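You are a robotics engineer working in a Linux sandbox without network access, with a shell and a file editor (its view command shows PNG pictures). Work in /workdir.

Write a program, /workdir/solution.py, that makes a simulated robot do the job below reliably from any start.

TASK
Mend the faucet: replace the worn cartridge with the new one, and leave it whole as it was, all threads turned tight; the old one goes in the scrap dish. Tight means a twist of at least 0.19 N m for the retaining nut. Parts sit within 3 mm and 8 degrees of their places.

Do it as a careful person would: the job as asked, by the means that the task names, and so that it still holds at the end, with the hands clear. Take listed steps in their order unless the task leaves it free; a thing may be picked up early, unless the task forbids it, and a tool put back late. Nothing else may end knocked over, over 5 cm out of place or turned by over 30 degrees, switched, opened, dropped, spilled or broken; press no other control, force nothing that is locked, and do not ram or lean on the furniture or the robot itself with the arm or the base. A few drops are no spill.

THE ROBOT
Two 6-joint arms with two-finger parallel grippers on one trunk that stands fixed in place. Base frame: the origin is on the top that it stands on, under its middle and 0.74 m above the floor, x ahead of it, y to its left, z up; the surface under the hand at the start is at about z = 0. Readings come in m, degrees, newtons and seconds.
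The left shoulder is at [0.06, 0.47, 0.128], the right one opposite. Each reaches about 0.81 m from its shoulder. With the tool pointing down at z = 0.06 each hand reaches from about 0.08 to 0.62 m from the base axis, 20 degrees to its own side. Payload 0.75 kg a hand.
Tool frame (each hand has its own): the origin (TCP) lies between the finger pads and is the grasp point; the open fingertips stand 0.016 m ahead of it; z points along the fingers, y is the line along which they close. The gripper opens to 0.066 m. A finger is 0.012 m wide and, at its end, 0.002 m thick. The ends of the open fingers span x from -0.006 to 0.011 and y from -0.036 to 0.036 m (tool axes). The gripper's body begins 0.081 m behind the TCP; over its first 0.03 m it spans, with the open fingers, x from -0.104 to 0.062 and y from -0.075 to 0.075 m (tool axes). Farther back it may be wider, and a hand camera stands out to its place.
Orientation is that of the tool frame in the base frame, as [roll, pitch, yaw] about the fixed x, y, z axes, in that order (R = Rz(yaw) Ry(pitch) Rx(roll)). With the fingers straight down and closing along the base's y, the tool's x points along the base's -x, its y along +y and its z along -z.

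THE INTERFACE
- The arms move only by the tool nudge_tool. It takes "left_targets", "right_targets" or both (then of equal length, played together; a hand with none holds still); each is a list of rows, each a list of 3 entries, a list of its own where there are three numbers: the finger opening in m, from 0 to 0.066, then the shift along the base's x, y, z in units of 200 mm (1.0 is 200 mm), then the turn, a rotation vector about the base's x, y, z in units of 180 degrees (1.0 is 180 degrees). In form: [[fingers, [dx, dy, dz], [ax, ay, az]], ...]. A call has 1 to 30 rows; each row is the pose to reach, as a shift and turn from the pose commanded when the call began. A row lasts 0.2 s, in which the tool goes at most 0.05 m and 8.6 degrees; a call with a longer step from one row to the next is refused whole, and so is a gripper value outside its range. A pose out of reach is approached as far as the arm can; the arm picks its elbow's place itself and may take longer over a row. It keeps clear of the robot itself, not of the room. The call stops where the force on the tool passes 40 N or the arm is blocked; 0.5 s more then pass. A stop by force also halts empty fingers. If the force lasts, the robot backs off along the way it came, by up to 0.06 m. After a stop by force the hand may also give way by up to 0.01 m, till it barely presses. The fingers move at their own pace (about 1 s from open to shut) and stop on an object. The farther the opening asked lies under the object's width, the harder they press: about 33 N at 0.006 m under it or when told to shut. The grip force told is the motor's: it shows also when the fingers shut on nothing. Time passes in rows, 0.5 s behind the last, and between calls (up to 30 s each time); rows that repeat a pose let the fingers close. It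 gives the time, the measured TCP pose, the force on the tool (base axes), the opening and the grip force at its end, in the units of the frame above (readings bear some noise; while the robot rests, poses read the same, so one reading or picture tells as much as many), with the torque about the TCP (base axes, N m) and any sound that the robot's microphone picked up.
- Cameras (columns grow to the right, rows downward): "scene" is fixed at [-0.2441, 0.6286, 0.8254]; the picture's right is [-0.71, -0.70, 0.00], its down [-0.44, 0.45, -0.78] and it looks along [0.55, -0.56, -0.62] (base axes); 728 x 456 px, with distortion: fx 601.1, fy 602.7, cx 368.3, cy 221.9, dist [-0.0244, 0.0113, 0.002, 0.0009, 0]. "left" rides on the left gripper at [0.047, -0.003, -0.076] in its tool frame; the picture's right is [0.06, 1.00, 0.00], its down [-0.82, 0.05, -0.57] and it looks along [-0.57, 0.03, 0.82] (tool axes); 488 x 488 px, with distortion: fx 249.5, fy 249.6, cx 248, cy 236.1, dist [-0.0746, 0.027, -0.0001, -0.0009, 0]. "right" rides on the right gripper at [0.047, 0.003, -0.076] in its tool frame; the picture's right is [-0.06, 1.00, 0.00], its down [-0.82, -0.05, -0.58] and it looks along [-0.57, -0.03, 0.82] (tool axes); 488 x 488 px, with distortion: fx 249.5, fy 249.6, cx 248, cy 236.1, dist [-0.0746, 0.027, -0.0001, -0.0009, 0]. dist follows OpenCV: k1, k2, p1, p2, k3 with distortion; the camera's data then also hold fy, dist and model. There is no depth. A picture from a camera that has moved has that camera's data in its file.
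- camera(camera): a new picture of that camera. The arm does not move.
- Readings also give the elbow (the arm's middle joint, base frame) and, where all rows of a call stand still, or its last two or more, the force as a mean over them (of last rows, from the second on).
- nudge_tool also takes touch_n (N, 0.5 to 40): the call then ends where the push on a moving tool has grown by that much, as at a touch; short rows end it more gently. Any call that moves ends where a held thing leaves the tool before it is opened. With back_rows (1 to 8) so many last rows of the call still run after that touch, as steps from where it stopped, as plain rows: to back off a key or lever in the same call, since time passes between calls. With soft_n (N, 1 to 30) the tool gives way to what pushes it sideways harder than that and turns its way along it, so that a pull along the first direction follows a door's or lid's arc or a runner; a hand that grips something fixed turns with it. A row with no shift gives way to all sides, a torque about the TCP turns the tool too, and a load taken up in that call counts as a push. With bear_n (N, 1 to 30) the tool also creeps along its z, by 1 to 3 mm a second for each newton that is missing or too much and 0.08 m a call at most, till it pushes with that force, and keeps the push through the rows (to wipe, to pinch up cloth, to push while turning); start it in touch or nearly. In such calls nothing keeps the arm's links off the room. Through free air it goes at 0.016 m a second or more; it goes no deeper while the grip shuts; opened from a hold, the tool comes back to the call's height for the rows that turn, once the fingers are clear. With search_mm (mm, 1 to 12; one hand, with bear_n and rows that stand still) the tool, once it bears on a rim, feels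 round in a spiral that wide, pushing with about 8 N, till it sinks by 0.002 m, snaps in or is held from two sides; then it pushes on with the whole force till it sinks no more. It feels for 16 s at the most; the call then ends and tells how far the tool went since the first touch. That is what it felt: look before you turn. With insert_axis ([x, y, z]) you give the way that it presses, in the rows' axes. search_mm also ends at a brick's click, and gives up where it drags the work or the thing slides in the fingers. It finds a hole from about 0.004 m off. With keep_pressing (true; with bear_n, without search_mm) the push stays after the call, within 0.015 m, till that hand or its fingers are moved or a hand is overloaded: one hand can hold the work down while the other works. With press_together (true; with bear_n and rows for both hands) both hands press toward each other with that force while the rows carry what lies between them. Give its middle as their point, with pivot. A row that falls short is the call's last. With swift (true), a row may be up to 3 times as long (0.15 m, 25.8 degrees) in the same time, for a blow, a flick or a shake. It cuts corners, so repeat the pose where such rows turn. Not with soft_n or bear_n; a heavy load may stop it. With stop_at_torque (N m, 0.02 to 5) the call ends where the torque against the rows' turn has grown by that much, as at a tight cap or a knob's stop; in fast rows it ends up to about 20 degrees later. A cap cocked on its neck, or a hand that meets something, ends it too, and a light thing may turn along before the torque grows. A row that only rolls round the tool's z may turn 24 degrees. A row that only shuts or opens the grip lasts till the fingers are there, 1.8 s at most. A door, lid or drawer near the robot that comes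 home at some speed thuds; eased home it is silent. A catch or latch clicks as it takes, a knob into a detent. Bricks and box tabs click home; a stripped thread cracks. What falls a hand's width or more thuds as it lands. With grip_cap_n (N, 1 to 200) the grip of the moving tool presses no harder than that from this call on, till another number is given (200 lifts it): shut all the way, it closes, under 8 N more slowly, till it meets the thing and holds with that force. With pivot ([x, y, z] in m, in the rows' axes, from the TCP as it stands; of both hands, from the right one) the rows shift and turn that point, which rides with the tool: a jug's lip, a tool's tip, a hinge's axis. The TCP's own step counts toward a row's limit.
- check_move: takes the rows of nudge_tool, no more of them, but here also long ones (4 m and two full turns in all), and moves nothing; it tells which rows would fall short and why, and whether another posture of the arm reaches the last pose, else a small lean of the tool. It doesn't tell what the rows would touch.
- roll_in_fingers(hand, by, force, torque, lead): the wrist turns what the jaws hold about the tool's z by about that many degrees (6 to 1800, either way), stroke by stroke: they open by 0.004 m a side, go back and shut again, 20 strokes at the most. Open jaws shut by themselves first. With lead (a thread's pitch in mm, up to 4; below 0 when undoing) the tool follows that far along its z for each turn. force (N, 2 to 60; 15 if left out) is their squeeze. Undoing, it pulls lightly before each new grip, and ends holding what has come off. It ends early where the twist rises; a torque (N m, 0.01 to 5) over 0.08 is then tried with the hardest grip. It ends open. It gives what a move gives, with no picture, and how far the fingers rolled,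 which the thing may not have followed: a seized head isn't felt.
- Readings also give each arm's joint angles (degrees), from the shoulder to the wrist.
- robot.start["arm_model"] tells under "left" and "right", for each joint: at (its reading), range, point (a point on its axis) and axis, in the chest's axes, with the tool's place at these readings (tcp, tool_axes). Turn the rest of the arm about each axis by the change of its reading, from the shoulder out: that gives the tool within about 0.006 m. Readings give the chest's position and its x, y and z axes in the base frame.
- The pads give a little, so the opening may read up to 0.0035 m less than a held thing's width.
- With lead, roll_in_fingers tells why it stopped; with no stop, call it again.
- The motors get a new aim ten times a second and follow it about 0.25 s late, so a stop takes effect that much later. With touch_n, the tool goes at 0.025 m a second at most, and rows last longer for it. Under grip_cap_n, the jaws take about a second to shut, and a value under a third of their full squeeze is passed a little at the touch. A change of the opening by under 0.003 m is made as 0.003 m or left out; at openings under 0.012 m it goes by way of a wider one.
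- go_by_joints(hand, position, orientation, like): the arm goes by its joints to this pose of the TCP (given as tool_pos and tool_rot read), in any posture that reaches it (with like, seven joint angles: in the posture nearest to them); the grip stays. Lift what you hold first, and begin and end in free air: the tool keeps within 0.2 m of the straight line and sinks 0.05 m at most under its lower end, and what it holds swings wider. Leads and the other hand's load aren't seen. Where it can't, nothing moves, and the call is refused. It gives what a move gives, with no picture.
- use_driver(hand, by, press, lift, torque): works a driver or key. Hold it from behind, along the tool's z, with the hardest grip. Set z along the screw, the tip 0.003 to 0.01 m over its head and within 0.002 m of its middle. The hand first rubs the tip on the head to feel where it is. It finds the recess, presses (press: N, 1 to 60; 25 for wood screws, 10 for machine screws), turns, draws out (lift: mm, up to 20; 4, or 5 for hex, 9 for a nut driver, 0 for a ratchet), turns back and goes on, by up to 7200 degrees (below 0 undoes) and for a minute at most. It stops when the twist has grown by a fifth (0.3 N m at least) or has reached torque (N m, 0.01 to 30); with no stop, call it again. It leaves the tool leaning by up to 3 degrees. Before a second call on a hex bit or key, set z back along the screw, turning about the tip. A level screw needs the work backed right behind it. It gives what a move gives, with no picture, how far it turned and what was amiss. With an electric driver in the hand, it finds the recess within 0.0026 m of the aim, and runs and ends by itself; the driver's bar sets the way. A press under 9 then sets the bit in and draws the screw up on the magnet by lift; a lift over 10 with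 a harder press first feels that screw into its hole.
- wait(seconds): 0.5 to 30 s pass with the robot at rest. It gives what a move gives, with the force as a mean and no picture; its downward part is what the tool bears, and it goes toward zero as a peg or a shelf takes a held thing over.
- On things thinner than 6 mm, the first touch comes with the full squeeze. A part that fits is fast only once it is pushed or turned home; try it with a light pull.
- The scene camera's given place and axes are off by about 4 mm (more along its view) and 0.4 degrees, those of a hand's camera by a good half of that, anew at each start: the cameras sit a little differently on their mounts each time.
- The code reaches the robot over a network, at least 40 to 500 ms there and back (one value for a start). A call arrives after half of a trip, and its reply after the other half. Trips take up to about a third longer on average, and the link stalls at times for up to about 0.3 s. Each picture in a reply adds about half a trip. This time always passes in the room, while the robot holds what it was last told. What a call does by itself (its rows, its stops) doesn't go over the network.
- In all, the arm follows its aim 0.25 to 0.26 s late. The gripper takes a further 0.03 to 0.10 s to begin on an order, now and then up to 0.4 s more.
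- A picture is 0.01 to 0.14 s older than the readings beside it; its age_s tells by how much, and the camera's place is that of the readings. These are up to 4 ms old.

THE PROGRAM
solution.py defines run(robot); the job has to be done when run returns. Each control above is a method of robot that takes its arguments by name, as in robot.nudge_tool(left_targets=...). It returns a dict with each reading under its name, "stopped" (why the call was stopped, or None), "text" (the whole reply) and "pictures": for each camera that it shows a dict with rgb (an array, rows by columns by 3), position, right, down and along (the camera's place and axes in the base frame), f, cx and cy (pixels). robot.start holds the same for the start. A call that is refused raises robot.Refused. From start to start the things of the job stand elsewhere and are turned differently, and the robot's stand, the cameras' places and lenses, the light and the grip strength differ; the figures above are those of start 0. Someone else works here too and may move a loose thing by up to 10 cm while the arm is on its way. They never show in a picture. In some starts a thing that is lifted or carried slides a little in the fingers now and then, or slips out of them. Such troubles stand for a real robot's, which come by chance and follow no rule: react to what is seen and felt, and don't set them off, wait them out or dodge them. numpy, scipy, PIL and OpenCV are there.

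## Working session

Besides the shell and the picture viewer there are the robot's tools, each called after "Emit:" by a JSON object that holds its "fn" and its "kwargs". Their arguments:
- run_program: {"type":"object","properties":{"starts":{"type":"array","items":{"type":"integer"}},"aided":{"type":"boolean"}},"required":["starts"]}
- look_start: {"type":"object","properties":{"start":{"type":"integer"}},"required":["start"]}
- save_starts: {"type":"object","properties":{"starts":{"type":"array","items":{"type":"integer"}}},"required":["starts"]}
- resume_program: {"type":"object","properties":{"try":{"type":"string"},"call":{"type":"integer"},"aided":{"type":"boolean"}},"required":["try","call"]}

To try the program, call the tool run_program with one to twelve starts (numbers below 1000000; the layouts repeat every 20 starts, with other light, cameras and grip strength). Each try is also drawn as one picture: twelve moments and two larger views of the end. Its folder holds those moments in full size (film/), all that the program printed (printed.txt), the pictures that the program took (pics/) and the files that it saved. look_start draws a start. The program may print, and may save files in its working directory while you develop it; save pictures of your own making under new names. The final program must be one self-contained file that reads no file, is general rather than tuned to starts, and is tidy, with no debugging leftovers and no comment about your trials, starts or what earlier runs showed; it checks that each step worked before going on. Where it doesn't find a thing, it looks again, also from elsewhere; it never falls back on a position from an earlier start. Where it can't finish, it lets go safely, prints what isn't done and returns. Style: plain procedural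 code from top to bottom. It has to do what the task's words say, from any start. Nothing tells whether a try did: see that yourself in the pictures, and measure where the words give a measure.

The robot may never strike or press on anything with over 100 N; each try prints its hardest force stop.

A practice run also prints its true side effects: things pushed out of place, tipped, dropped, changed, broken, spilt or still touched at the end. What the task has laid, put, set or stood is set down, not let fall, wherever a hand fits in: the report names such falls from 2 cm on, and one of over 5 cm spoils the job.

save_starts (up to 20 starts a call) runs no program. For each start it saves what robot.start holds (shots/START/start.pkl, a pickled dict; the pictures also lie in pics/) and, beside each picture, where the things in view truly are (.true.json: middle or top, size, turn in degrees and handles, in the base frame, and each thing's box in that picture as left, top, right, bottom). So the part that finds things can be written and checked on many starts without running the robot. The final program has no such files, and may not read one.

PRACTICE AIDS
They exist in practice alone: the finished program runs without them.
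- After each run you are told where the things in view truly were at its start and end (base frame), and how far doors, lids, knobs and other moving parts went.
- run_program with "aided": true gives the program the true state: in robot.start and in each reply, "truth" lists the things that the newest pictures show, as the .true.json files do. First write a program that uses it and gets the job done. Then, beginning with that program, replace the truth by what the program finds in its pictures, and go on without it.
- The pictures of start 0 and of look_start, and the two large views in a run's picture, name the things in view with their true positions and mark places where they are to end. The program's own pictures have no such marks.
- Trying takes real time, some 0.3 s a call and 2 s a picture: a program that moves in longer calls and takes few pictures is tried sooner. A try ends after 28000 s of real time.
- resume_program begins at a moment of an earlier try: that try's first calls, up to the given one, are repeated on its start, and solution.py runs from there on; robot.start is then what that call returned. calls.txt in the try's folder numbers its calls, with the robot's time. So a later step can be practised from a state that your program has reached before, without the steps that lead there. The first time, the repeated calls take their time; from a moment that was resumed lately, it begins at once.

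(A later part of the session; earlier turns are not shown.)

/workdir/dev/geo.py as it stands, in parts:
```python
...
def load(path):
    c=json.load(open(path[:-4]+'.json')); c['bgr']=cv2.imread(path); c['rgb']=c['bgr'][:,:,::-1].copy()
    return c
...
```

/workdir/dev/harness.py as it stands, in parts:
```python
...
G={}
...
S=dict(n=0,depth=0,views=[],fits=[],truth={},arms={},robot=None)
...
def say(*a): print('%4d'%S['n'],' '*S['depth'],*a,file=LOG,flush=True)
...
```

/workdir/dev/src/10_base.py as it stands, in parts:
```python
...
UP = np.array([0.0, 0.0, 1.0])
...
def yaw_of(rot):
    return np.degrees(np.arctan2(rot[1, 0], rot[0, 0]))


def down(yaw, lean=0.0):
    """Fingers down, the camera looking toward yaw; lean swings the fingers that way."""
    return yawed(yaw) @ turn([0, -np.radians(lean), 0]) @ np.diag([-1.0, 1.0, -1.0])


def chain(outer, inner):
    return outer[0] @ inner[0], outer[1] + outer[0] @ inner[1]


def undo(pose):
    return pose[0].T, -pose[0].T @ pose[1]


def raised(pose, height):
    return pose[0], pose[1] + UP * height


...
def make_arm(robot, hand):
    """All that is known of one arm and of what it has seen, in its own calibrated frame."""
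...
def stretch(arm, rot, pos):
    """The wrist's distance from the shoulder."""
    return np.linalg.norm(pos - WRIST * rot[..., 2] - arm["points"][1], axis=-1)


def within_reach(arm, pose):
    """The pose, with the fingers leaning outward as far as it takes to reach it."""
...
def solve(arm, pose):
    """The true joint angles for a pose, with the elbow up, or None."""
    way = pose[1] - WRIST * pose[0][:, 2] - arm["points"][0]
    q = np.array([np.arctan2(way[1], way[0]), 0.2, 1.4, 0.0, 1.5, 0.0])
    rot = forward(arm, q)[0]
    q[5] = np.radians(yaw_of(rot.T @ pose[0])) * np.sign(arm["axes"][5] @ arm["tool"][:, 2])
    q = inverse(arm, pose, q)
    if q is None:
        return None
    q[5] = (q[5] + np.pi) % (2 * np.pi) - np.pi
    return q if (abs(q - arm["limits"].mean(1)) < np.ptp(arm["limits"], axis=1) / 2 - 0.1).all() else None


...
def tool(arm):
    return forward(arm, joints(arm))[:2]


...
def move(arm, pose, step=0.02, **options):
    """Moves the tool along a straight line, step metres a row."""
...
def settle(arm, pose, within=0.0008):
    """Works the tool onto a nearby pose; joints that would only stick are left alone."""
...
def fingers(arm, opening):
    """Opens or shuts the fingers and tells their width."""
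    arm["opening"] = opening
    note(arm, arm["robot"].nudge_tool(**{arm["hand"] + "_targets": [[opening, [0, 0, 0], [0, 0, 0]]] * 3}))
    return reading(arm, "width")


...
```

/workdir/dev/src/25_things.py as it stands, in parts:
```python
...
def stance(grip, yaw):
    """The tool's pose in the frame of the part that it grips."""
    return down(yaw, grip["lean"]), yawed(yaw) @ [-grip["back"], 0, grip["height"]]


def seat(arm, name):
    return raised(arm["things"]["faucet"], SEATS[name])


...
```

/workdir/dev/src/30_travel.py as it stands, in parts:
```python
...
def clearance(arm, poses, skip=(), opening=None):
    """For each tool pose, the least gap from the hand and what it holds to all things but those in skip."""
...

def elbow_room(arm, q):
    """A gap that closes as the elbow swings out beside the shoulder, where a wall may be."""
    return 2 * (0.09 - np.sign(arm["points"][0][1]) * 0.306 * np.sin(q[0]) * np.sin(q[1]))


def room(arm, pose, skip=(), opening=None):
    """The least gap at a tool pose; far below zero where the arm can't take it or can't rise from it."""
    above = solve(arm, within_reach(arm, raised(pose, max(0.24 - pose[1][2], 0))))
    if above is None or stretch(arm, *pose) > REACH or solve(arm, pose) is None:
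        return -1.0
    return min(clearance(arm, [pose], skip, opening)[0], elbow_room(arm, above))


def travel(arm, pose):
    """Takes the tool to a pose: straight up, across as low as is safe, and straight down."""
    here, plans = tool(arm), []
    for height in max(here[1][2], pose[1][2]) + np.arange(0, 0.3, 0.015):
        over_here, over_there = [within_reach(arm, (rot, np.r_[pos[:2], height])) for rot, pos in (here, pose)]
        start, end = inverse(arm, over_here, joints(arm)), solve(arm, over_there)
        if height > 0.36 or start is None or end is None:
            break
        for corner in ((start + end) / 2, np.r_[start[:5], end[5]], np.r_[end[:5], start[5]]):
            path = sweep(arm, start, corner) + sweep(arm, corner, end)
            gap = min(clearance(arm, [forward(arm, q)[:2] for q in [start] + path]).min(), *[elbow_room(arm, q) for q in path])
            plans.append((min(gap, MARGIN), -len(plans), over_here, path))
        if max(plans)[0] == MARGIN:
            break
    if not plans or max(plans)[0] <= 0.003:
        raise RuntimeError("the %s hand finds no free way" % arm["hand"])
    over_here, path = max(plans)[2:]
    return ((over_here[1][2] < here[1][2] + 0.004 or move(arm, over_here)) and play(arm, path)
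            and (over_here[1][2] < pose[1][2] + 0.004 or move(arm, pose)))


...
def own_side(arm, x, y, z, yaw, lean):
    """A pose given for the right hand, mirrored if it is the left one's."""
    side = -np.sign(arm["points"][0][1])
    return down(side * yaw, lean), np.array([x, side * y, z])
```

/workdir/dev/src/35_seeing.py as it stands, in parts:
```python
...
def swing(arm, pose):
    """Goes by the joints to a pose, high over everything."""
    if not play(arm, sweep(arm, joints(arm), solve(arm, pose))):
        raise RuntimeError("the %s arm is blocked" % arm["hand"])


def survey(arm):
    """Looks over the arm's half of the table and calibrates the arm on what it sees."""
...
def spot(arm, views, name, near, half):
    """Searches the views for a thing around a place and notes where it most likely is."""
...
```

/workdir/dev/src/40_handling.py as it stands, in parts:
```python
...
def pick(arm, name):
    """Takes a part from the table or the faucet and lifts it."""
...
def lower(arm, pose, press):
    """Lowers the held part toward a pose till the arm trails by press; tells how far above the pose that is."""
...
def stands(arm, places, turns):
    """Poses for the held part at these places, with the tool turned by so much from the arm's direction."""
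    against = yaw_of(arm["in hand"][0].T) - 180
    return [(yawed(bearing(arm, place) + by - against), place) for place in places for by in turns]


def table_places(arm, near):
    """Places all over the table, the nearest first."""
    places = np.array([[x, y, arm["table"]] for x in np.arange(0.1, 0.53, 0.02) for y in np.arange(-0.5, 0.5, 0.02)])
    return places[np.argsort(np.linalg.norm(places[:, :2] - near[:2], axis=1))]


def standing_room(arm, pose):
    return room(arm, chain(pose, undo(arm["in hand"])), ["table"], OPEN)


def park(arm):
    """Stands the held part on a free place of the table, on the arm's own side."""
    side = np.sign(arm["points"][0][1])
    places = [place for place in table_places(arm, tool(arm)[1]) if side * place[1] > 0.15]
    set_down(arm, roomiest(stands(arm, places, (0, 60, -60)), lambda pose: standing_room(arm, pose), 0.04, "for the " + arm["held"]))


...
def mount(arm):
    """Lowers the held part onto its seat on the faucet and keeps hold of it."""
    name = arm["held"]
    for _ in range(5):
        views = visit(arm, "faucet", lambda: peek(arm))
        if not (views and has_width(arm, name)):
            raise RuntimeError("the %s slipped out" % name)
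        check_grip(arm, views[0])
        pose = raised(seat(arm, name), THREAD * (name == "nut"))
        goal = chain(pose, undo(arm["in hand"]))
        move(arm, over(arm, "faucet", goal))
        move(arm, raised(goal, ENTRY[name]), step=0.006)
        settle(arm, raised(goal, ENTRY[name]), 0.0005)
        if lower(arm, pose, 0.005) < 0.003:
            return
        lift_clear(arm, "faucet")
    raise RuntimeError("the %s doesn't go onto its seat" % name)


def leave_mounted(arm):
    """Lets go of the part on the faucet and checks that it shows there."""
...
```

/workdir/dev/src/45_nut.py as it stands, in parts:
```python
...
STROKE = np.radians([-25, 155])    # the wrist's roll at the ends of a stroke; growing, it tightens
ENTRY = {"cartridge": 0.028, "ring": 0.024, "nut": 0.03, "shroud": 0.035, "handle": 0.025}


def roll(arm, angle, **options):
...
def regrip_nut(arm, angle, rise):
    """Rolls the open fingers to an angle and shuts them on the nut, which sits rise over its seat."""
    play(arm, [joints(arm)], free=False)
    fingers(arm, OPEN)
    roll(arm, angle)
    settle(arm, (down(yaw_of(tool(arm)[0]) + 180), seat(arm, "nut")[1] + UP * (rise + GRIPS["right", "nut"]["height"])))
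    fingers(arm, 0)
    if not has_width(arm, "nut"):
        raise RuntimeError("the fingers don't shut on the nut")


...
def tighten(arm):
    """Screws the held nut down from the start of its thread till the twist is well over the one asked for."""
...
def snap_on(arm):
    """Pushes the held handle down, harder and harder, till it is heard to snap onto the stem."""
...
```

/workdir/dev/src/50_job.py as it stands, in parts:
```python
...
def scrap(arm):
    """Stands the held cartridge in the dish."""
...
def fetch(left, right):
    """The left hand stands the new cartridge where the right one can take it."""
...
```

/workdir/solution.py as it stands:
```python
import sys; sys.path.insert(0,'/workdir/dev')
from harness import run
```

```bash
cd /workdir; cat dev/harness.py dev/load.py dev/show.py
```

```text
"""Development: runs the source with a log of what it does."""
import sys,glob,pickle,traceback,os,time,zlib
import numpy as np, cv2
G={}
for _f in sorted(glob.glob('/workdir/dev/src/*.py')): exec(compile(open(_f).read(),_f,'exec'),G)
np.set_printoptions(precision=1,suppress=True,linewidth=220)
S=dict(n=0,depth=0,views=[],fits=[],truth={},arms={},robot=None)
LOG=open('log.txt','w')
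def say(*a): print('%4d'%S['n'],' '*S['depth'],*a,file=LOG,flush=True)
class Spy:
    def __init__(s,robot): s._r=robot; s.start=robot.start; s.Refused=robot.Refused; s.seen(robot.start)
    def seen(s,r):
        for t in r.get('truth') or []:
            if 'centre' not in t: continue
            old=S['truth'].get(t['name']); S['truth'][t['name']]=t
            a=[a for a in S['arms'].values() if a['held'] and a['held'] in t['name'] and a['hand']+'_tool_pos' in r and np.linalg.norm(np.subtract(r[a['hand']+'_tool_pos'],t['centre']))<0.085]
            if a:
                a=a[0]; h=a['hand']; R,p=G['forward'](a,G['inverse'](a,G['read_pose'](r,h),np.radians(r[h+'_joint angles'])[G['JOINTS']])+a['offset'])[:2]
                tl=np.degrees(np.arccos(min(1,(R@a['in hand'][0])[2,2]))); now=np.array([(p[2]-t['centre'][2])*1000,abs(t['tilt']-tl)]); last=S.get('rel')
                if tl<4 and (last is None or last[0]!=t['name'] or abs(now-last[1]).max()>2.2):
                    say('    H',t['name'],'below TCP %.1f'%now[0],'tilt',t['tilt'],'z',t['foot_top_z'][0],'w %.1f'%(1000*r[h+'_width']),'SLID' if last and last[0]==t['name'] else ''); S['rel']=t['name'],now
                continue
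            if old and (np.linalg.norm(np.subtract(old['centre'],t['centre']))>0.0015 or abs(old['tilt']-t['tilt'])>1 or abs(old['yaw']-t['yaw'])>1.5):
                say('    T',t['name'],t['centre'],t['yaw'],t['tilt'],t['foot_top_z'])
    def __getattr__(s,name):
        f=getattr(s._r,name)
        def g(**k):
            r=f(**k); S['n']+=1; s.seen(r)
            if r.get('stopped'): say('    STOP',r['stopped'])
            if r.get('heard'): say('    HEARD',r['heard'])
            return r
        return g
def pose(p): return '%s y%.1f t%s'%(p[1]*1000,G['yaw_of'](p[0]),np.degrees(p[0][:2,2]))
def state(a):
    h=a['hand']; r=a['reply']
    return '%s F%s Mz %.2f w %.1f'%(pose(G['tool'](a)),np.array(r[h+'_ft_force']),r[h+'_moment'][2],r[h+'_width']*1000)
def short(x):
    if isinstance(x,str): return x
    if isinstance(x,(bool,np.bool_)): return str(x)
    if isinstance(x,(int,float)): return '%.4g'%x
    if isinstance(x,tuple) and len(x)==2 and isinstance(x[0],np.ndarray) and x[0].shape==(3,3): return pose(x)
    if isinstance(x,tuple) and all(isinstance(k,(int,float)) for k in x): return str(x)
    return ''
def wrap(name,before=False,after=True):
    if name not in G: return
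    f=G[name]
    def g(*a,**k):
        head=name+'('+', '.join(filter(None,map(short,a)))+')'
        if before: say(head,a[0]['hand']); S['depth']+=1
        try: r=f(*a,**k)
        finally: S['depth']-=before
        if after: say(head,'->',short(r),state(a[0]))
        return r
    G[name]=g
for n in 'pick park mount scrap fetch tighten unscrew snap_on leave_mounted search set_down survey recover stand_up regrasp refit fit_part take_off'.split(): wrap(n,True,False)
for n in 'travel settle fingers lower roll lift_clear'.split(): wrap(n)
def _look(arm,f=G['look']):
    v=f(arm); v['k']=len(S['views']); S['views'].append(dict({k:v[k] for k in ('q','dist','lens','rot','pos')},jpg=cv2.imencode('.png',v['rgb'])[1],n=S['n'],hand=arm['hand'],tool=G['tool'](arm),held=arm['held'],inhand=arm.get('in hand'),truth=dict(S['truth']))); return v
G['look']=_look
quiet=[0]
def _fit(views,model,p,spread,*a,f=G['fit'],**k):
    r=f(views,model,p,spread,*a,**k)
    if not quiet[0]:
        say('  fit#%d v%s'%(len(S['fits']),[v['k'] for v in views]),len(model),'%.2f'%r[1],pose(r[0]),'d',(r[0][1]-p[1])*1000,'%.1f'%(G['yaw_of'](r[0][0]@p[0].T))); S['fits'].append(([v['k'] for v in views],model,p,r,spread))
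    return r
G['fit']=_fit
def _scan(views,model,*a,f=G['scan']):
    quiet[0]=1; t=time.time(); r=f(views,model,*a); quiet[0]=0
    say('  scan#%d v%s'%(len(S['fits']),[v['k'] for v in views]),len(model),'%.2f'%r[1],pose(r[0]),'%.1fs'%(time.time()-t)); S['fits'].append(([v['k'] for v in views],model,r[0],r,None)); return r
G['scan']=_scan
def _cal(arm,views,f=G['calibrate']):
    r=f(arm,views); say('  calibrate',r,np.degrees(arm['offset']),arm['mount'][3:]*1000,'table %.1f'%(arm['table']*1000))
    for v in views: S['views'][v['k']].update(rot=v['rot'],pos=v['pos'])
    return r
G['calibrate']=_cal
def _go(arm,*a,f=G['let_go']):
    S['rel']=None; return f(arm,*a)
G['let_go']=_go
def _arm(robot,hand,f=G['make_arm']):
    S['arms'][hand]=f(robot,hand); return S['arms'][hand]
G['make_arm']=_arm
def run(robot):
    t=time.time()
    try: G['run'](Spy(robot)); say('END'); [say('  F',t['name'],t['centre'],t['yaw'],t['tilt'],t['foot_top_z']) for t in S['truth'].values()]
    except Exception as e: say(traceback.format_exc()); print('FAILED',repr(e))
    print('calls',S['n'],'real %.0f s'%(time.time()-t))
    pickle.dump(dict(views=S['views'],fits=S['fits'],arms={h:dict(a,robot=None,reply=None) for h,a in S['arms'].items()}),open('log.pkl','wb'))
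import sys,pickle,glob,time; sys.path.insert(0,'/workdir/dev')
for _f in sorted(glob.glob('/workdir/dev/src/*.py')): exec(compile(open(_f).read(),_f,'exec'))
np.set_printoptions(precision=2,suppress=True,linewidth=200)
def gam(im,g=0.6): return (255*(im/255.)**g).astype(np.uint8)
def sheet(ims,cols,out='/workdir/v/a.png'):
    ims=list(ims)
    while len(ims)%cols: ims.append(np.zeros_like(ims[0]))
    cv2.imwrite(out,np.vstack([np.hstack(ims[k:k+cols]) for k in range(0,len(ims),cols)])[...,::-1])
def draw(view,model,pose,size=400,full=False,text=None):
    uv=project(view,model[:,:3]@pose[0].T+pose[1]); c=(uv.min(0)+uv.max(0))/2; half=max(25,0.7*np.ptp(uv,axis=0).max())
    if full: c=np.array([244,244]); half=244
    s=size/(2*half)
    im=gam(cv2.warpAffine(view['rgb'],np.array([[s,0,size/2-s*c[0]],[0,s,size/2-s*c[1]]]),(size,size),flags=cv2.INTER_CUBIC),0.7)
    for u in (uv-c)*s+size/2:
        if abs(u).max()<5000: cv2.circle(im,(int(round(u[0])),int(round(u[1]))),1,(0,255,0),-1)
    if text: cv2.putText(im,text,(3,14),0,0.45,(255,255,0),1)
    return im
def plan(view,c,z,half=0.04,px=0.0002,rot=np.eye(3)):
    g=np.arange(-half,half,px)+px/2; X,Y=np.meshgrid(g,-g)
    uv=project(view,np.stack([X,Y,0*X],-1)@rot.T+[c[0],c[1],z]).astype(np.float32)
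    return cv2.remap(view['rgb'],uv[...,0],uv[...,1],cv2.INTER_CUBIC)
from load import *
def getlog(run):
    d=glob.glob('/workdir/runs/%s*'%run)[0]; L=pickle.load(open(d+'/log.pkl','rb'))
    for v in L['views']: v['rgb']=cv2.imdecode(v['jpg'],1)
    return L
if __name__=='__main__':
    L=getlog(sys.argv[1]); ims=[]
    for a in sys.argv[3:]:
        if a[0]=='v': ims.append(cv2.putText(gam(cv2.resize(L['views'][int(a[1:])]['rgb'],(400,400),interpolation=cv2.INTER_AREA),0.7),a,(3,14),0,0.45,(255,255,0),1)); continue
        ks,model,p,r,sp=L['fits'][int(a)]
        ims.append(draw(L['views'][ks[-1]],model,r[0],text='#%s v%d %.2f'%(a,ks[-1],r[1])))
    sheet(ims,int(sys.argv[2]))
```

```bash
cd /workdir; ls runs | tail -22; grep -h "lower(" runs/02[56]_start*/log.txt | awk '{for(i=1;i<=NF;i++) if($i=="->") print $(i-1), $(i+1)}' | grep "0.005)" | awk '{printf "%.1f ", $2*1000} END {print ""}'; tail -30 runs/026_start4/log.txt | cut -c1-170; cat dev/lay.py
```

```text
022_start5
022_start6
022_start7
022_start8
022_start9
023_start0
024_start0
025_start0
025_start18
025_start3
026_start1
026_start10
026_start11
026_start12
026_start13
026_start2
026_start4
026_start5
026_start6
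026_start7
026_start8
026_start9
-3.1 -5.3 -1.1 -1.0 0.8 -1.7 -0.0 1.8 0.7 3.7 4.0 2.5 -1.9 0.0 4.1 9.5 -0.1 0.5 2.7 -2.1 0.0 -0.0 -0.2 2.0 -1.4 0.5 0.6 0.6 1.8 
 184   survey() left
 204      calibrate (894, 240) [ 0.  -0.3 -0.1 -1.4  1.4 -5.2] [-2.9 -0.3  3.4] table 2.5
 204     scan#29 v[26, 27, 28, 29, 30, 31, 32, 33, 34, 35] 48 0.64 [177.4  16.3   2.5] y-161.9 t[0. 0.] 102.4s
 204     scan#30 v[26, 27, 28, 29, 30, 31, 32, 33, 34, 35] 52 0.71 [251.1 205.7   2.5] y-62.1 t[0. 0.] 410.8s
 204   pick(cartridge) left
 206    travel([247.7 207.9 124.5] y147.9 t[ 27.8 -17.4]) -> True [249.1 208.9 124.4] y148.5 t[ 28.1 -17.1] F[ 1.1 -0.2  4.1] Mz -0.01 w 55.0
 207      fit#31 v[36] 104 0.78 [250.6 206.7   2.5] y-57.6 t[0. 0.] d [-0.6  0.9  0. ] 4.5
 210      fit#32 v[36, 37] 104 0.67 [250.8 206.7   1.6] y-66.6 t[0. 0.] d [ 0.3 -0.  -0.9] -9.0
 210    settle([247.6 209.1  65.6] y143.4 t[ 26.4 -19.6]) ->  [247.7 207.7  66.5] y152.5 t[ 29.2 -15.2] F[-0.1 -1.7  4. ] Mz 0.03 w 55.0
 211    fingers(0) -> 0.0226 [247.8 208.9  65.4] y152.2 t[ 29.2 -14.9] F[0.4 1.  5.1] Mz 0.03 w 22.6
 212      fit#33 v[38] 104 0.44 [251.3 206.8   1.6] y-66.6 t[0. 0.] d [0.4 0.2 0. ] -0.0
 213        H new cartridge below TCP 23.7 tilt 0 z 0.029 w 22.6 
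 213    lift_clear(table) -> True [247.1 209.2  94.7] y152.0 t[ 29.  -14.7] F[-0.4 -0.3 -7.1] Mz -0.02 w 22.6
 213  Traceback (most recent call last):
  File "/workdir/dev/harness.py", line 84, in run
    try: G['run'](Spy(robot)); say('END'); [say('  F',t['name'],t['centre'],t['yaw'],t['tilt'],t['foot_top_z']) for t in S['truth'].values()]
         ~~~~~~~~^^^^^^^^^^^^
  File "/workdir/dev/src/50_job.py", line 57, in run
    fetch(left, right)
    ~~~~~^^^^^^^^^^^^^
  File "/workdir/dev/harness.py", line 50, in g
    try: r=f(*a,**k)
           ~^^^^^^^^
  File "/workdir/dev/src/50_job.py", line 38, in fetch
    set_down(left, roomiest(stands(left, places, (0, 25, -25)), gap, 0.03, "to hand the cartridge over"))
                   ~~~~~~~~^^^^^^^^^^^^^^^^^^^^^^^^^^^^^^^^^^^^^^^^^^^^^^^^^^^^^^^^^^^^^^^^^^^^^^^^^^^^^
  File "/workdir/dev/src/30_travel.py", line 73, in roomiest
    raise RuntimeError("there is no room " + what)
RuntimeError: there is no room to hand the cartridge over

import json,glob,pickle,numpy as np,cv2
def layout(s):
    T={}
    for f in glob.glob('/workdir/shots/%d/pics/*.true.json'%s):
        for t in json.load(open(f))['things']:
            if 'centre' in t: T[t['name']]=t
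    return T
if __name__=='__main__':
    ims=[]
    for s in range(20):
        T=layout(s); im=np.full((260,390,3),255,np.uint8); P=lambda x,y:(int(195-y*380),int(240-x*380))
        st=pickle.load(open('/workdir/shots/%d/start.pkl'%s,'rb'))
        for n,t in T.items():
            a=np.radians(t['yaw']); R=np.array([[np.cos(a),-np.sin(a)],[np.sin(a),np.cos(a)]]); c=np.array([[1,1],[1,-1],[-1,-1],[-1,1]])*np.array(t['size'][:2])/2@R.T+t['centre'][:2]
            cv2.polylines(im,[np.array([P(*q) for q in c])],True,(0,0,0))
        cv2.circle(im,P(0,0),19,(90,90,90),-1)
        for h,sg in (('right',-1),('left',1)):
            cv2.circle(im,P(0.06,0.47*sg),38,(90,90,90),-1); cv2.circle(im,P(*st[h+'_tool_pos'][:2]),4,(0,160,0),-1)
        cv2.circle(im,P(0.06,-0.47),int(0.57*380),(255,0,0),1); cv2.circle(im,P(0.06,0.47),int(0.69*380),(0,0,255),1)
        cv2.putText(im,str(s),(5,16),0,0.6,(255,0,0),2); cv2.rectangle(im,(0,0),(389,259),(200,200,200)); ims.append(im)
        l=T.get('faucet leaflet'); print(s,l and (l['centre'],l['size'],l['yaw']),T['faucet body']['size'],T.get('scrap dish',{}).get('size'),np.round(st['left_tool_pos'],2),np.round(st['right_tool_pos'],2),[n for n in T if n not in('faucet leaflet','faucet body','scrap dish','new cartridge','chrome shroud','faucet handle')])
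    cv2.imwrite('/workdir/v/a.png',np.vstack([np.hstack(ims[k:k+4]) for k in range(0,20,4)]))
```

```bash
cd /workdir; nproc; free -g | head -2; python3 dev/lay.py > /dev/null; python3 - <<'E'
import pickle,numpy as np,sys
sys.path.insert(0,'dev')
from load import *
L=pickle.load(open('runs/026_start4/log.pkl','rb'))
for h,a in L['arms'].items():
    print(h,{k:(np.round(p[1]*1000),round(yaw_of(p[0]))) for k,p in a['things'].items()}, a['stack'],a['held'])
E
```

```text
2
               total        used        free      shared  buff/cache   available
Mem:               3           0           3           0           0           3
right {'table': (array([0., 0., 3.]), 0), 'robot': (array([0., 0., 3.]), 0), 'walls': (array([0., 0., 3.]), 0), 'faucet': (array([170.,  10.,   3.]), -163), 'dish': (array([ 273., -334.,    3.]), -92), 'card': (array([513., -10.,   3.]), -89), 'handle': (array([ 200., -159.,    3.]), -115), 'shroud': (array([ 100., -159.,    3.]), -157), 'nut': (array([ 421., -339.,    3.]), 115), 'ring': (array([ 462., -419.,    3.]), 127), 'scrap': (array([ 275., -334.,    7.]), -147)} [] None
left {'table': (array([0., 0., 3.]), 0), 'robot': (array([0., 0., 3.]), 0), 'walls': (array([0., 0., 3.]), 0), 'faucet': (array([177.,  16.,   3.]), -162), 'dish': (array([ 287., -326.,    3.]), -91), 'card': (array([521.,   2.,   3.]), -88), 'handle': (array([ 210., -152.,    3.]), -114), 'shroud': (array([ 111., -154.,    3.]), -156), 'nut': (array([ 435., -328.,    3.]), 116), 'ring': (array([ 477., -408.,    3.]), 128), 'scrap': (array([ 288., -326.,    7.]), -146)} [] cartridge
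```

View /workdir/v/a.png

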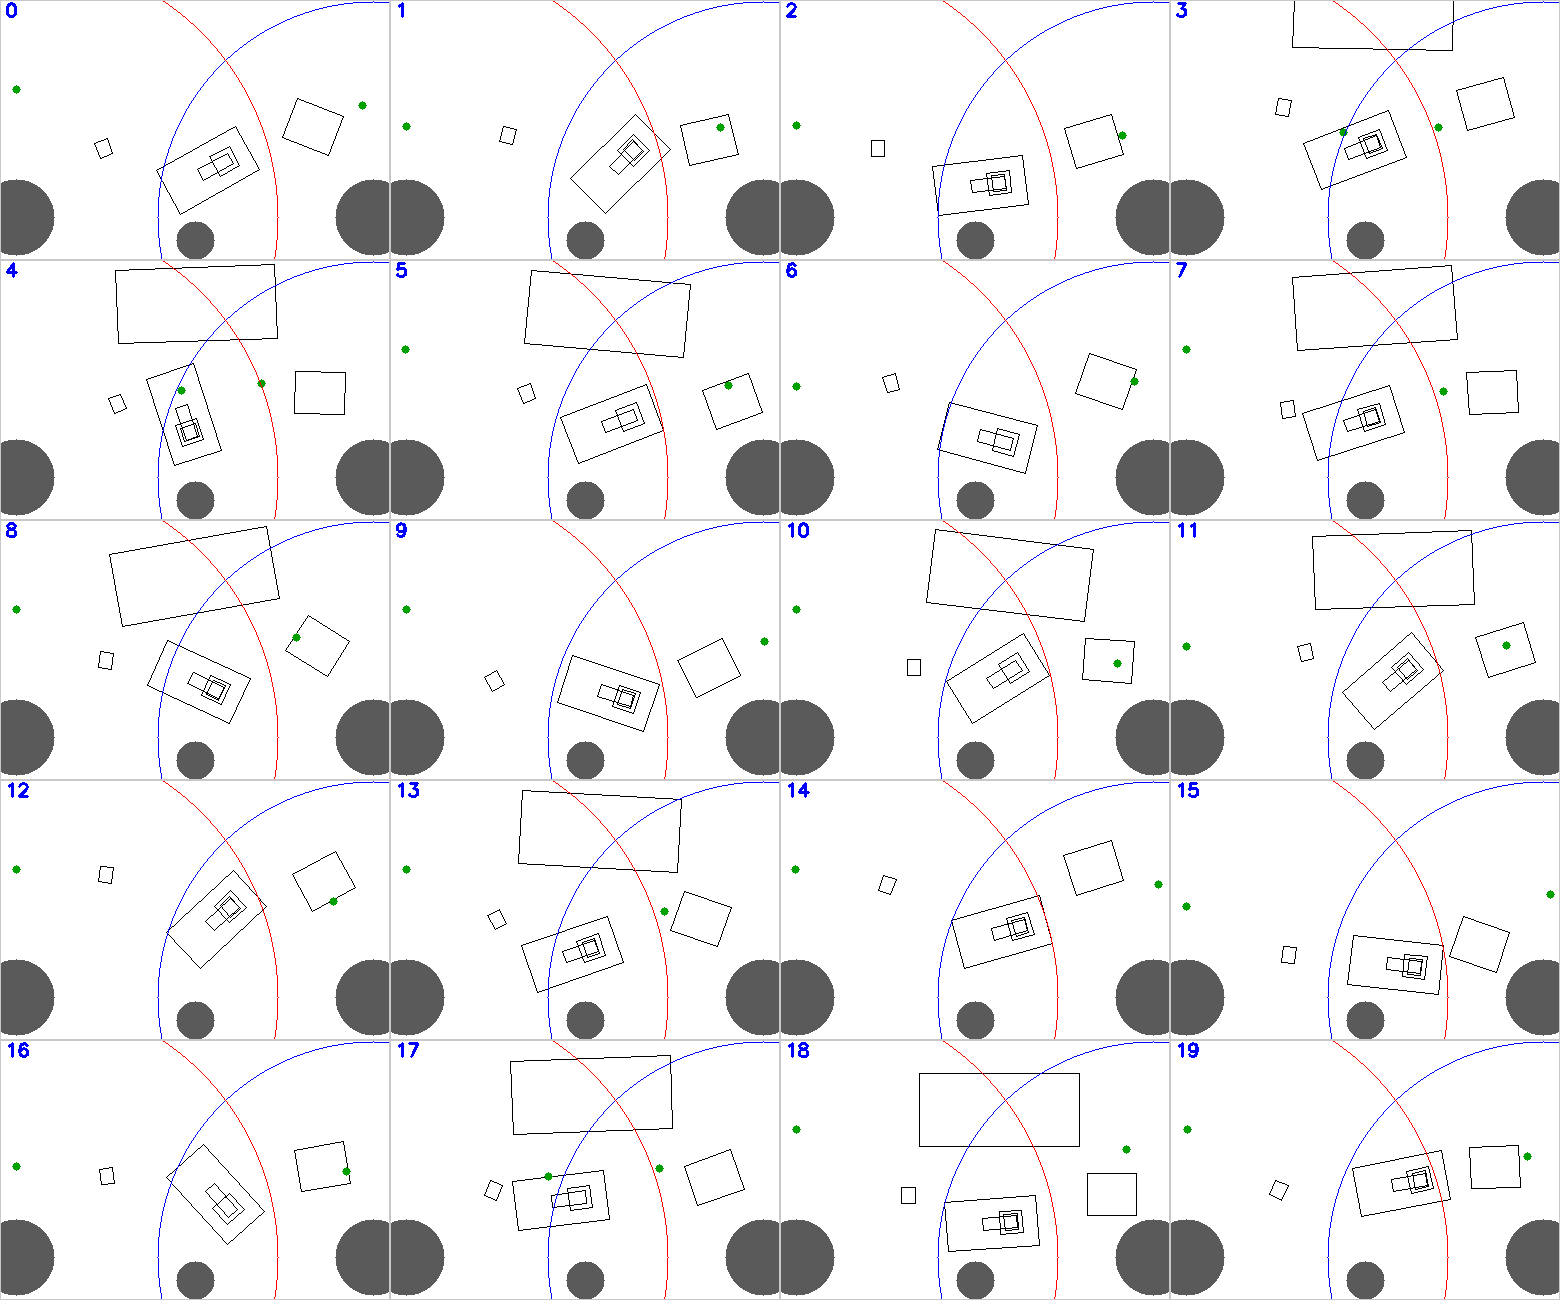

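```bash
cd /workdir; cat > dev/t3.py <<'E'
from load import *
L=pickle.load(open('/workdir/runs/026_start4/log.pkl','rb'))
left,right=L['arms']['left'],L['arms']['right']
left['reply']={'left_width':0.0226}; right['reply']={'right_width':0.04}
to_left=chain(left['things']['faucet'],undo(right['things']['faucet']))
grip=GRIPS['right','cartridge']
print(yaw_of(left['in hand'][0]), left['in hand'])
for x in np.arange(0.1,0.45,0.04):
  for y in np.arange(-0.2,0.05,0.04):
    out=[]
    for pose in stands(left,[np.array([x,y,left['table']])],(0,25,-25)):
        r=[chain(undo(to_left),chain(pose,stance(grip,yaw))) for yaw in (180,0)]
        out.append('%5.0f|%5.0f %5.0f y%4.0f'%(1000*standing_room(left,pose),*[1000*room(right,p,['table'],0.04) for p in r],yaw_of(r[0][0])))
    if any(float(o[:5])>-500 for o in out): print('%.2f %.2f'%(x,y),'  '.join(out),'%.3f'%stretch(right,*r[0]))
E
cd dev; python3 t3.py
```

```text
-135.4254222437169 (array([[-0.64, -0.51, -0.57],
       [-0.63,  0.78,  0.01],
       [ 0.44,  0.36, -0.82]]), array([ 0.03, -0.  ,  0.05]))
0.10 -0.20 -1000|   -2    -2 y-126  -1000|   -2 -1000 y-101   -221|   -2    -2 y-151 0.309
0.10 -0.16 -1000|   29    29 y-126  -1000|   29 -1000 y-101   -206|   29    29 y-151 0.344
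0.10 -0.12 -1000|   29    29 y-126  -1000|   29 -1000 y-101    -91|   29    29 y-151 0.380
0.10 -0.08 -1000|    5     5 y-126  -1000|   18 -1000 y-101    -11|    9     9 y-151 0.416
0.10 -0.04 -1000|  -17   -17 y-125  -1000|  -14 -1000 y-100    -22|   -1    -1 y-150 0.454
0.10 0.00   -28|  -11   -11 y-125  -1000|  -25 -1000 y-100    -28|    2   -17 y-150 0.492
0.10 0.04    -4|   -4   -11 y-125  -1000|   -6 -1000 y-100    -11|   -2   -30 y-150 0.530
0.14 -0.20  -227|   15    15 y-123  -1000|   15 -1000 y -98   -221|   15    15 y-148 0.314
0.14 -0.16  -177|   29    29 y-123  -1000|   29 -1000 y -98   -205|   29    29 y-148 0.349
0.14 -0.12   -71|   32    33 y-122  -1000|   29 -1000 y -97    -97|   31    32 y-147 0.384
0.14 -0.08   -13|   31    27 y-122  -1000|   31 -1000 y -97    -16|   32    32 y-147 0.421
0.14 -0.04   -28|   18    15 y-121  -1000|    4 -1000 y -96    -26|    8     8 y-146 0.458
0.14 0.00   -28|  -22   -22 y-120  -1000|  -28 -1000 y -95    -28|   -9    -9 y-145 0.495
0.14 0.04    -4|  -28   -28 y-119  -1000|  -28 -1000 y -94    -18|  -28   -28 y-144 0.533
0.18 -0.20  -226|   39 -1000 y-120   -236|   43    41 y -95   -218|   40    41 y-145 0.325
0.18 -0.16  -194|   33 -1000 y-119   -219|   32    32 y -94   -201|   36    37 y-144 0.358
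0.18 -0.12   -84|   30 -1000 y-118   -124|   29    29 y -93   -109|   34    32 y-143 0.393
0.18 -0.08   -16|   29    29 y-118    -30|   29    22 y -93    -18|   18    18 y-143 0.429
0.18 -0.04   -26|   -5    -5 y-117    -28|    8     8 y -92    -26|  -19   -19 y-142 0.465
0.18 0.00   -28|  -28   -28 y-115    -18|  -21   -21 y -90    -28|  -28   -28 y-140 0.502
0.18 0.04    -1|  -28   -28 y-114     -9|  -27   -27 y -89    -16|  -28   -28 y-139 0.539
0.22 -0.20  -222|   41 -1000 y-116  -1000|   47    45 y -91  -1000|   37    37 y-141 0.340
0.22 -0.16  -200|   35 -1000 y-116   -217|   35    35 y -91   -194|   32    30 y-141 0.372
0.22 -0.12  -103|   29 -1000 y-115   -147|   25    24 y -90   -126|   28    26 y-140 0.405
0.22 -0.08   -16|   24 -1000 y-114    -50|   24    24 y -89    -34|   20    20 y-139 0.440
0.22 -0.04   -26|   -9 -1000 y-112    -26|    4     4 y -87    -28|  -16   -16 y-137 0.475
0.22 0.00   -28|  -28 -1000 y-111    -27|  -28   -28 y -86    -28|  -28   -28 y-136 0.512
0.22 0.04   -18|  -28 -1000 y-109    -28|  -28   -28 y -84    -21|  -21   -21 y-134 0.548
0.26 -0.20  -226|   46    45 y-113  -1000|   51    49 y -88  -1000|   44    44 y-138 0.358
0.26 -0.16  -202|   34 -1000 y-112   -213|   37    36 y -87   -196|   31    31 y-137 0.389
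0.26 -0.12  -127|   24 -1000 y-111   -177|   26    25 y -86   -151|   24    24 y-136 0.421
0.26 -0.08   -36|   24 -1000 y-110    -75|   24    24 y -85    -54|   27    28 y-135 0.455
0.26 -0.04   -20|   15 -1000 y-108    -18|   24    24 y -83    -21|   11    11 y-133 0.489
0.26 0.00   -28|  -17 -1000 y-107    -28|   -4    -4 y -82    -28|  -26   -26 y-132 0.524
0.26 0.04   -19|  -26 -1000 y-105    -28|  -28   -28 y -80    -28|  -16   -16 y-130 0.560
0.30 -0.16  -202|   51    51 y-109   -217|   56    54 y -84   -195|   51 -1000 y-134 0.410
0.30 -0.12  -159|   36    35 y-108   -199|   39    37 y -83   -167|   36 -1000 y-133 0.440
0.30 -0.08   -63|   36    37 y-106   -106|   34    34 y -81    -79|   41 -1000 y-131 0.472
0.30 -0.04   -16|   35    34 y-105    -21|   35    32 y -80    -16|   25    25 y-130 0.505
0.30 0.00   -22|   -2    -2 y-103    -28|   11    11 y -78    -27|  -13   -13 y-128 0.540
0.30 0.04   -28|  -28   -28 y-101    -22|  -26   -26 y -76    -18|  -28 -1000 y-126 0.574
0.34 -0.16  -200|   62    62 y-106  -1000|   61    61 y -81  -1000|   62 -1000 y-131 0.433
0.34 -0.12  -175|   61    61 y-104   -199|   60    60 y -79   -163|   62 -1000 y-129 0.462
0.34 -0.08   -95|   55    59 y-103   -145|   43    59 y -78   -111|   63 -1000 y-128 0.492
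0.34 -0.04   -14|   42    40 y-101    -55|   35    41 y -76    -27|   36 -1000 y-126 0.524
0.34 0.00   -21|   12    12 y -99    -16|   25    20 y -74    -18|    1 -1000 y-124 0.557
0.34 0.04   -28|-1000 -1000 y -97    -22|-1000 -1000 y -72    -28|-1000 -1000 y-122 0.591
0.38 -0.12  -178|   26    26 y-101   -198|   27    27 y -76   -158|   31 -1000 y-126 0.486
0.38 -0.08  -135|   25    25 y-100   -177|   26    26 y -75   -136|   29 -1000 y-125 0.515
0.38 -0.04   -49|   24    24 y -98    -94|   25    25 y -73    -59|   28 -1000 y-123 0.546
0.38 0.00    -5|   22    22 y -96    -18|   24    24 y -71    -15|   21 -1000 y-121 0.577
0.38 0.04   -18|-1000 -1000 y -93    -16|-1000 -1000 y -68    -21|-1000 -1000 y-118 0.610
0.42 -0.12  -173|  -10   -10 y -98  -1000|  -10   -10 y -73  -1000|   -7    -7 y-123 0.512
0.42 -0.08  -153|  -11   -11 y -97   -173|  -11   -11 y -72   -136|   -9    -9 y-122 0.540
0.42 -0.04   -88|  -12   -12 y -95   -142|  -11   -11 y -70    -98|  -10 -1000 y-120 0.569
0.42 0.00   -16|-1000 -1000 y -92    -59|-1000 -1000 y -67    -22|-1000 -1000 y-117 0.599
0.42 0.04   -16|-1000 -1000 y -90      0|-1000 -1000 y -65    -18|-1000 -1000 y-115 0.631
```

```bash
cd /workdir/dev; cat >> t3.py <<'E'
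print('----')
for x,y in [(0.3,-0.16),(0.3,-0.12),(0.3,-0.08),(0.3,-0.04),(0.3,0.0),(0.3,0.1)]:
    pose=stands(left,[np.array([x,y,left['table']])],(0,))[0]; t=chain(pose,undo(left['in hand']))
    up=within_reach(left,raised(t,0.24-t[1][2]))
    print(t[1],t[0][:,2],up[0][:,2],np.degrees(solve(left,t)),np.degrees(solve(left,up)),clearance(left,[t],['table'],OPEN),stretch(left,*t),stretch(left,*up))
print(left['points'],left['axes'],left['at'],np.degrees(left['limits']))
E
python3 t3.py | sed -n '/----/,$p'
```

```text
----
[ 0.3  -0.16  0.07] [ 0.21 -0.53 -0.82] [ 0.25 -0.63 -0.74] [69.27 47.46 53.48 -0.69 44.24  0.56] [69.28 41.81 33.72 -0.57 61.92  0.32] [0.04] 0.5649914385371314 0.5940918224123346
[ 0.3  -0.12  0.07] [ 0.22 -0.53 -0.82] [ 0.22 -0.53 -0.82] [68.   38.69 69.74 -0.82 36.74  0.72] [68.   36.74 39.57 -0.52 68.87  0.26] [0.02] 0.5284304735730698 0.5873200129673412
[ 0.3  -0.08  0.07] [ 0.24 -0.52 -0.82] [ 0.24 -0.52 -0.82] [66.57 31.58 82.48 -0.95 31.12  0.89] [66.57 25.62 58.45 -0.57 61.11  0.35] [0.01] 0.49231845411966707 0.5550526934427737
[ 0.3  -0.04  0.07] [ 0.25 -0.51 -0.82] [ 0.25 -0.51 -0.82] [64.95 25.29 93.34 -1.12 26.55  1.08] [64.95 17.16 71.55 -0.6  56.46  0.42] [-0.02] 0.4567436675267002 0.5237564415422877
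[0.3  0.   0.07] [ 0.27 -0.51 -0.82] [ 0.27 -0.51 -0.82] [ 63.11  19.48 102.95  -1.31  22.75   1.31] [63.11  9.77 82.09 -0.64 53.32  0.48] [-0.02] 0.42181715628054944 0.493594717925454
[0.3  0.1  0.07] [ 0.32 -0.48 -0.82] [ 0.32 -0.48 -0.82] [ 57.24   5.99 123.31  -1.95  15.88   2.01] [ 57.24  -6.7  102.26  -0.7   49.62   0.59] [0.] 0.33835812602969007 0.4244905813815221
[[0.06 0.47 0.08]
 [0.06 0.47 0.13]
 [0.17 0.26 0.31]
 [0.25 0.11 0.43]
 [0.29 0.03 0.48]
 [0.29 0.04 0.38]] [[ 0.    0.   -1.  ]
 [ 0.89  0.47  0.  ]
 [ 0.89  0.47  0.  ]
 [-0.39  0.74 -0.56]
 [ 0.89  0.46 -0.  ]
 [ 0.01 -0.01  1.  ]] [1.09 0.72 0.26 0.   2.17 1.08] [[-175.  175.]
 [-104.   70.]
 [   2.  178.]
 [-175.  175.]
 [-105.  126.]
 [-175.  175.]]
```

```bash
cd /workdir/dev; python3 - <<'E'
import re
def sub(f,a,b):
    s=open('src/'+f).read(); assert s.count(a)==1,(f,a,s.count(a)); open('src/'+f,'w').write(s.replace(a,b))
sub('10_base.py','q = np.array([np.arctan2(way[1], way[0]), 0.2,','q = np.array([np.arctan2(way[1], way[0]) * arm["axes"][0][2], 0.2,')
sub('30_travel.py','def elbow_room(arm, q):','def elbow_room(q):')
sub('30_travel.py','return 2 * (0.09 - np.sign(arm["points"][0][1]) * 0.306 * np.sin(q[0]) * np.sin(q[1]))','return 2 * (0.09 + 0.306 * np.sin(q[0]) * np.sin(q[1]))')
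sub('30_travel.py','elbow_room(arm, above)','elbow_room(above)')
sub('30_travel.py','*[elbow_room(arm, q) for q in path]','*map(elbow_room, path)')
sub('40_handling.py','np.arange(-0.5, 0.5, 0.02)','np.arange(-0.46, 0.47, 0.02)')
sub('40_handling.py','if lower(arm, pose, 0.005) < 0.003:','if lower(arm, pose, 0.005) < SEATED[name]:')
sub('45_nut.py','''"shroud": 0.035, "handle": 0.025}
''','''"shroud": 0.035, "handle": 0.025}
SEATED = {"cartridge": 0.008, "ring": 0.008, "nut": 0.003, "shroud": 0.004, "handle": 0.008}
''')
sub('45_nut.py','''    settle(arm, (down(yaw_of(tool(arm)[0]) + 180), seat(arm, "nut")[1] + UP * (rise + GRIPS["right", "nut"]["height"])))
''','''    goal = down(yaw_of(tool(arm)[0]) + 180), seat(arm, "nut")[1] + UP * (rise + GRIPS["right", "nut"]["height"])
    if np.linalg.norm(goal[1] - tool(arm)[1]) > 0.005:
        move(arm, goal, step=0.003)
    settle(arm, goal)
''')
s=open('harness.py').read()
s=s.replace("def run(robot):",'''cv2.setNumThreads(1)
def _lower(arm,p,press,f=G['lower']):
    if press>0.004:
        T=S['truth']; n=[t for k,t in T.items() if arm['held'] in k and 'worn' not in k and 'old' not in k]; b=T.get('faucet body')
        v=G['look'](arm); n=[t for k,t in T.items() if arm['held'] in k and 'worn' not in k]
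        if n and b:
            n=n[0]; a=np.radians(b['yaw']); ax=np.array(b['centre'][:2])+0.05*np.array([np.cos(a),np.sin(a)]); c=np.array(n['centre'][:2])
            if arm['held']=='handle': a=np.radians(n['yaw']); c=c+0.02825*np.array([np.cos(a),np.sin(a)])
            R,tp=G['tool'](arm); R=G['yawed'](b['yaw']-G['yaw_of'](arm['things']['faucet'][0]))@R; est=G['chain'](G['tool'](arm),arm['in hand'])
            say('  ENTRY',arm['held'],'v%d'%v['k'],'true off',1000*R[:2,:2].T@(c-ax),'est',1000*R[:2,:2].T@(est[1]-p[1])[:2],'inhand',1000*arm['in hand'][1],'dyaw %.1f'%((n['yaw']-b['yaw']+180)%360-180),'tilt',n['tilt'],'z %.1f est %.1f'%(1000*n['foot_top_z'][0],1000*(est[1][2]-arm['things']['faucet'][1][2])))
    return f(arm,p,press)
G['lower']=_lower
def run(robot):''')
open('harness.py','w').write(s)
E
python3 t3.py | sed -n '/^0.30/p'; grep -h scan# ../runs/025_start3/log.txt | cut -c1-200; python3 - <<'E'
import json,glob
for t in json.load(open(glob.glob('/workdir/shots/0/pics/*scene*.true.json')[0]))['things']: print(t)
E
```

```text
0.30 -0.16    38|   51    51 y-109     46|   56    54 y -84     32|   51 -1000 y-134 0.410
0.30 -0.12    24|   36    35 y-108     32|   39    37 y -83     17|   36 -1000 y-133 0.440
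0.30 -0.08    14|   36    37 y-106     21|   34    34 y -81     15|   41 -1000 y-131 0.472
0.30 -0.04   -16|   35    34 y-105    -15|   35    32 y -80    -16|   25    25 y-130 0.505
0.30 0.00   -22|   -2    -2 y-103    -28|   11    11 y -78    -27|  -13   -13 y-128 0.540
0.30 0.04   -28|  -28   -28 y-101    -22|  -26   -26 y -76    -18|  -28 -1000 y-126 0.574
  21    scan#0 v[0, 1, 2, 3, 4, 5, 6, 7, 8, 9] 43 0.49 [254.4 -21.7   4.4] y-69.2 t[0. 0.] 7.3s
  21    scan#1 v[0, 1, 2, 3, 4, 5, 6, 7, 8, 9] 20 0.82 [ 360.9 -319.4    4.4] y-75.5 t[0. 0.] 1.0s
  21    scan#2 v[0, 1, 2, 3, 4, 5, 6, 7, 8, 9] 24 0.50 [606.5 -23.6   4.4] y-91.7 t[0. 0.] 1.1s
 208     scan#29 v[26, 27, 28, 29, 30, 31, 32, 33, 34, 35] 48 0.80 [235.4 -30.9  -1.4] y-70.8 t[0. 0.] 1.2s
 208     scan#30 v[26, 27, 28, 29, 30, 31, 32, 33, 34, 35] 52 0.69 [336.9 202.3  -1.4] y-102.3 t[0. 0.] 3.1s
{'name': 'faucet body', 'centre': [0.183, -0.034, 0.065], 'size': [0.24, 0.13, 0.129], 'yaw': -61.0, 'tilt': 0, 'foot_top_z': [0.0, 0.129], 'box': [403, 248, 494, 367]}
{'name': 'new cartridge', 'centre': [0.241, 0.24, 0.042], 'size': [0.035, 0.042, 0.084], 'yaw': -70.0, 'tilt': 0, 'foot_top_z': [0.0, 0.084], 'box': [307, 345, 331, 390]}
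{'name': 'chrome shroud', 'centre': [0.207, -0.078, 0.143], 'size': [0.059, 0.059, 0.034], 'yaw': -61.0, 'tilt': 0, 'foot_top_z': [0.126, 0.16], 'box': [444, 219, 480, 254]}
{'name': 'faucet handle', 'centre': [0.193, -0.053, 0.189], 'size': [0.09, 0.032, 0.039], 'yaw': -61.0, 'tilt': 0, 'foot_top_z': [0.169, 0.208], 'box': [454, 207, 474, 235]}
{'name': 'scrap dish', 'top': [0.297, -0.31, 0.004], 'size': [0.124, 0.104], 'yaw': -111.0}
{'name': 'scrap dish', 'centre': [0.297, -0.31, 0.014], 'size': [0.13, 0.11, 0.028], 'yaw': -111.0, 'tilt': 0, 'foot_top_z': [0.0, 0.028], 'box': [451, 190, 525, 239]}
```

```bash
cd /workdir/dev; sed -i 's/0.02825/0.029/' harness.py; python3 - <<'E'
s=open('src/50_job.py').read()
i=s.index('def run(robot):')
s=s[:i]+'''def withdraw(arm):
    """Stands what the hand holds on the table, opens the fingers and takes the hand out of the way."""
    if not arm["things"]:
        return
    if not arm["held"]:
        fingers(arm, OPEN)
    move(arm, raised(tool(arm), max(0.24 - tool(arm)[1][2], 0)), step=0.008)
    if arm["held"]:
        park(arm)
    travel(arm, own_side(arm, *HOME))


def run(robot):
    right, left = make_arm(robot, "right"), make_arm(robot, "left")
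    to_do = ["take the faucet apart", "put the worn cartridge in the dish", "fetch the new cartridge"]
    to_do += ["fit the " + name for name in SEATS]
    try:
        swing(left, own_side(left, *HOME))
        right["stack"] = list(SEATS)
        views = survey(right)
        spot(right, views, "faucet", (0.22, -0.07), 0.16)
        spot(right, views, "dish", (0.3, -0.33), 0.16)
        spot(right, views, "card", (0.52, -0.03), 0.16)
        for name in ("handle", "shroud", "nut", "ring"):
            pick(right, name)
            park(right)
        to_do.pop(0)
        pick(right, "cartridge")
        scrap(right)
        to_do.pop(0)
        travel(right, own_side(right, *HOME))
        fetch(left, right)
        to_do.pop(0)
        for name in SEATS:
            pick(right, name)
            mount(right)
            if name == "nut":
                tighten(right)
            if name == "handle":
                snap_on(right)
            leave_mounted(right)
            to_do.pop(0)
        print("The faucet is mended.")
    except (RuntimeError, robot.Refused) as trouble:
        print("Stopped, because %s. Not done: %s." % (trouble, ", ".join(to_do)))
    for arm in (left, right):
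        try:
            withdraw(arm)
        except (RuntimeError, robot.Refused) as trouble:
            print("The %s hand is left where it is, because %s." % (arm["hand"], trouble))
'''
open('src/50_job.py','w').write(s)
E
cd ..; cp solution.py dev/stub.py; cat dev/src/*.py > solution.py; python3 -c "import solution"; wc solution.py
```

```text
  996  5756 45600 solution.py
```

Emit:
{"fn": "run_program", "kwargs": {"starts": [104,107]}}

```text
start 104: the program ran to its end; ended at 677 s after 323 calls; force stops 0; side effects: none; picture: runs/027_start104/film.png
truly, at the start (base frame, m): faucet body middle [0.224, 0.029, 0.065], turned -162.0 degrees; new cartridge middle [0.252, 0.204, 0.042], turned -69.0 degrees; chrome shroud middle [0.177, 0.014, 0.143], turned -162.0 degrees; faucet handle middle [0.204, 0.023, 0.189], turned -162.0 degrees; worn cartridge middle [0.177, 0.014, 0.147], turned -162.0 degrees; scrap dish top [0.282, -0.329, 0.004], turned -91.0 degrees; scrap dish middle [0.282, -0.329, 0.014], turned -91.0 degrees; faucet leaflet middle [0.515, -0.004, 0.133], turned -88.0 degrees
truly, at the end (base frame, m): faucet body middle [0.216, 0.043, 0.065], turned -169.0 degrees; new cartridge middle [0.166, 0.033, 0.147], turned -168.0 degrees; chrome shroud middle [0.107, -0.158, 0.017], turned -157.0 degrees; retaining nut middle [0.167, 0.033, 0.144], turned -5.0 degrees; faucet handle middle [0.218, -0.13, 0.019], turned -114.0 degrees; worn cartridge middle [0.285, -0.33, 0.046], turned -147.0 degrees; scrap dish top [0.282, -0.329, 0.004], turned -91.0 degrees; scrap dish middle [0.282, -0.329, 0.014], turned -91.0 degrees; faucet leaflet middle [0.515, -0.004, 0.133], turned -88.0 degrees
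Stopped, because the fingers don't shut on the nut. Not done: fit the nut, fit the shroud, fit the handle.
The right hand is left where it is, because the nut slipped out.

start 107: the program ran to its end; ended at 814 s after 435 calls; force stops 0; side effects: none; picture: runs/027_start107/film.png
truly, at the start (base frame, m): faucet body middle [0.203, 0.03, 0.065], turned -72.0 degrees; new cartridge middle [0.238, 0.203, 0.042], turned -81.0 degrees; chrome shroud middle [0.218, -0.018, 0.143], turned -72.0 degrees; faucet handle middle [0.209, 0.009, 0.189], turned -72.0 degrees; worn cartridge middle [0.218, -0.018, 0.147], turned -72.0 degrees; scrap dish top [0.284, -0.336, 0.004], turned -87.0 degrees; scrap dish middle [0.284, -0.336, 0.014], turned -87.0 degrees; faucet leaflet middle [0.505, -0.026, 0.133], turned -86.0 degrees
truly, at the end (base frame, m): faucet body middle [0.202, 0.028, 0.065], turned -73.0 degrees; new cartridge middle [0.217, -0.02, 0.147], turned -73.0 degrees; chrome shroud middle [0.217, -0.02, 0.143], turned -72.0 degrees; faucet handle middle [0.209, 0.008, 0.189], turned -73.0 degrees; worn cartridge middle [0.286, -0.337, 0.046], turned -149.0 degrees; scrap dish top [0.284, -0.336, 0.004], turned -87.0 degrees; scrap dish middle [0.284, -0.336, 0.014], turned -87.0 degrees
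The faucet is mended.
```

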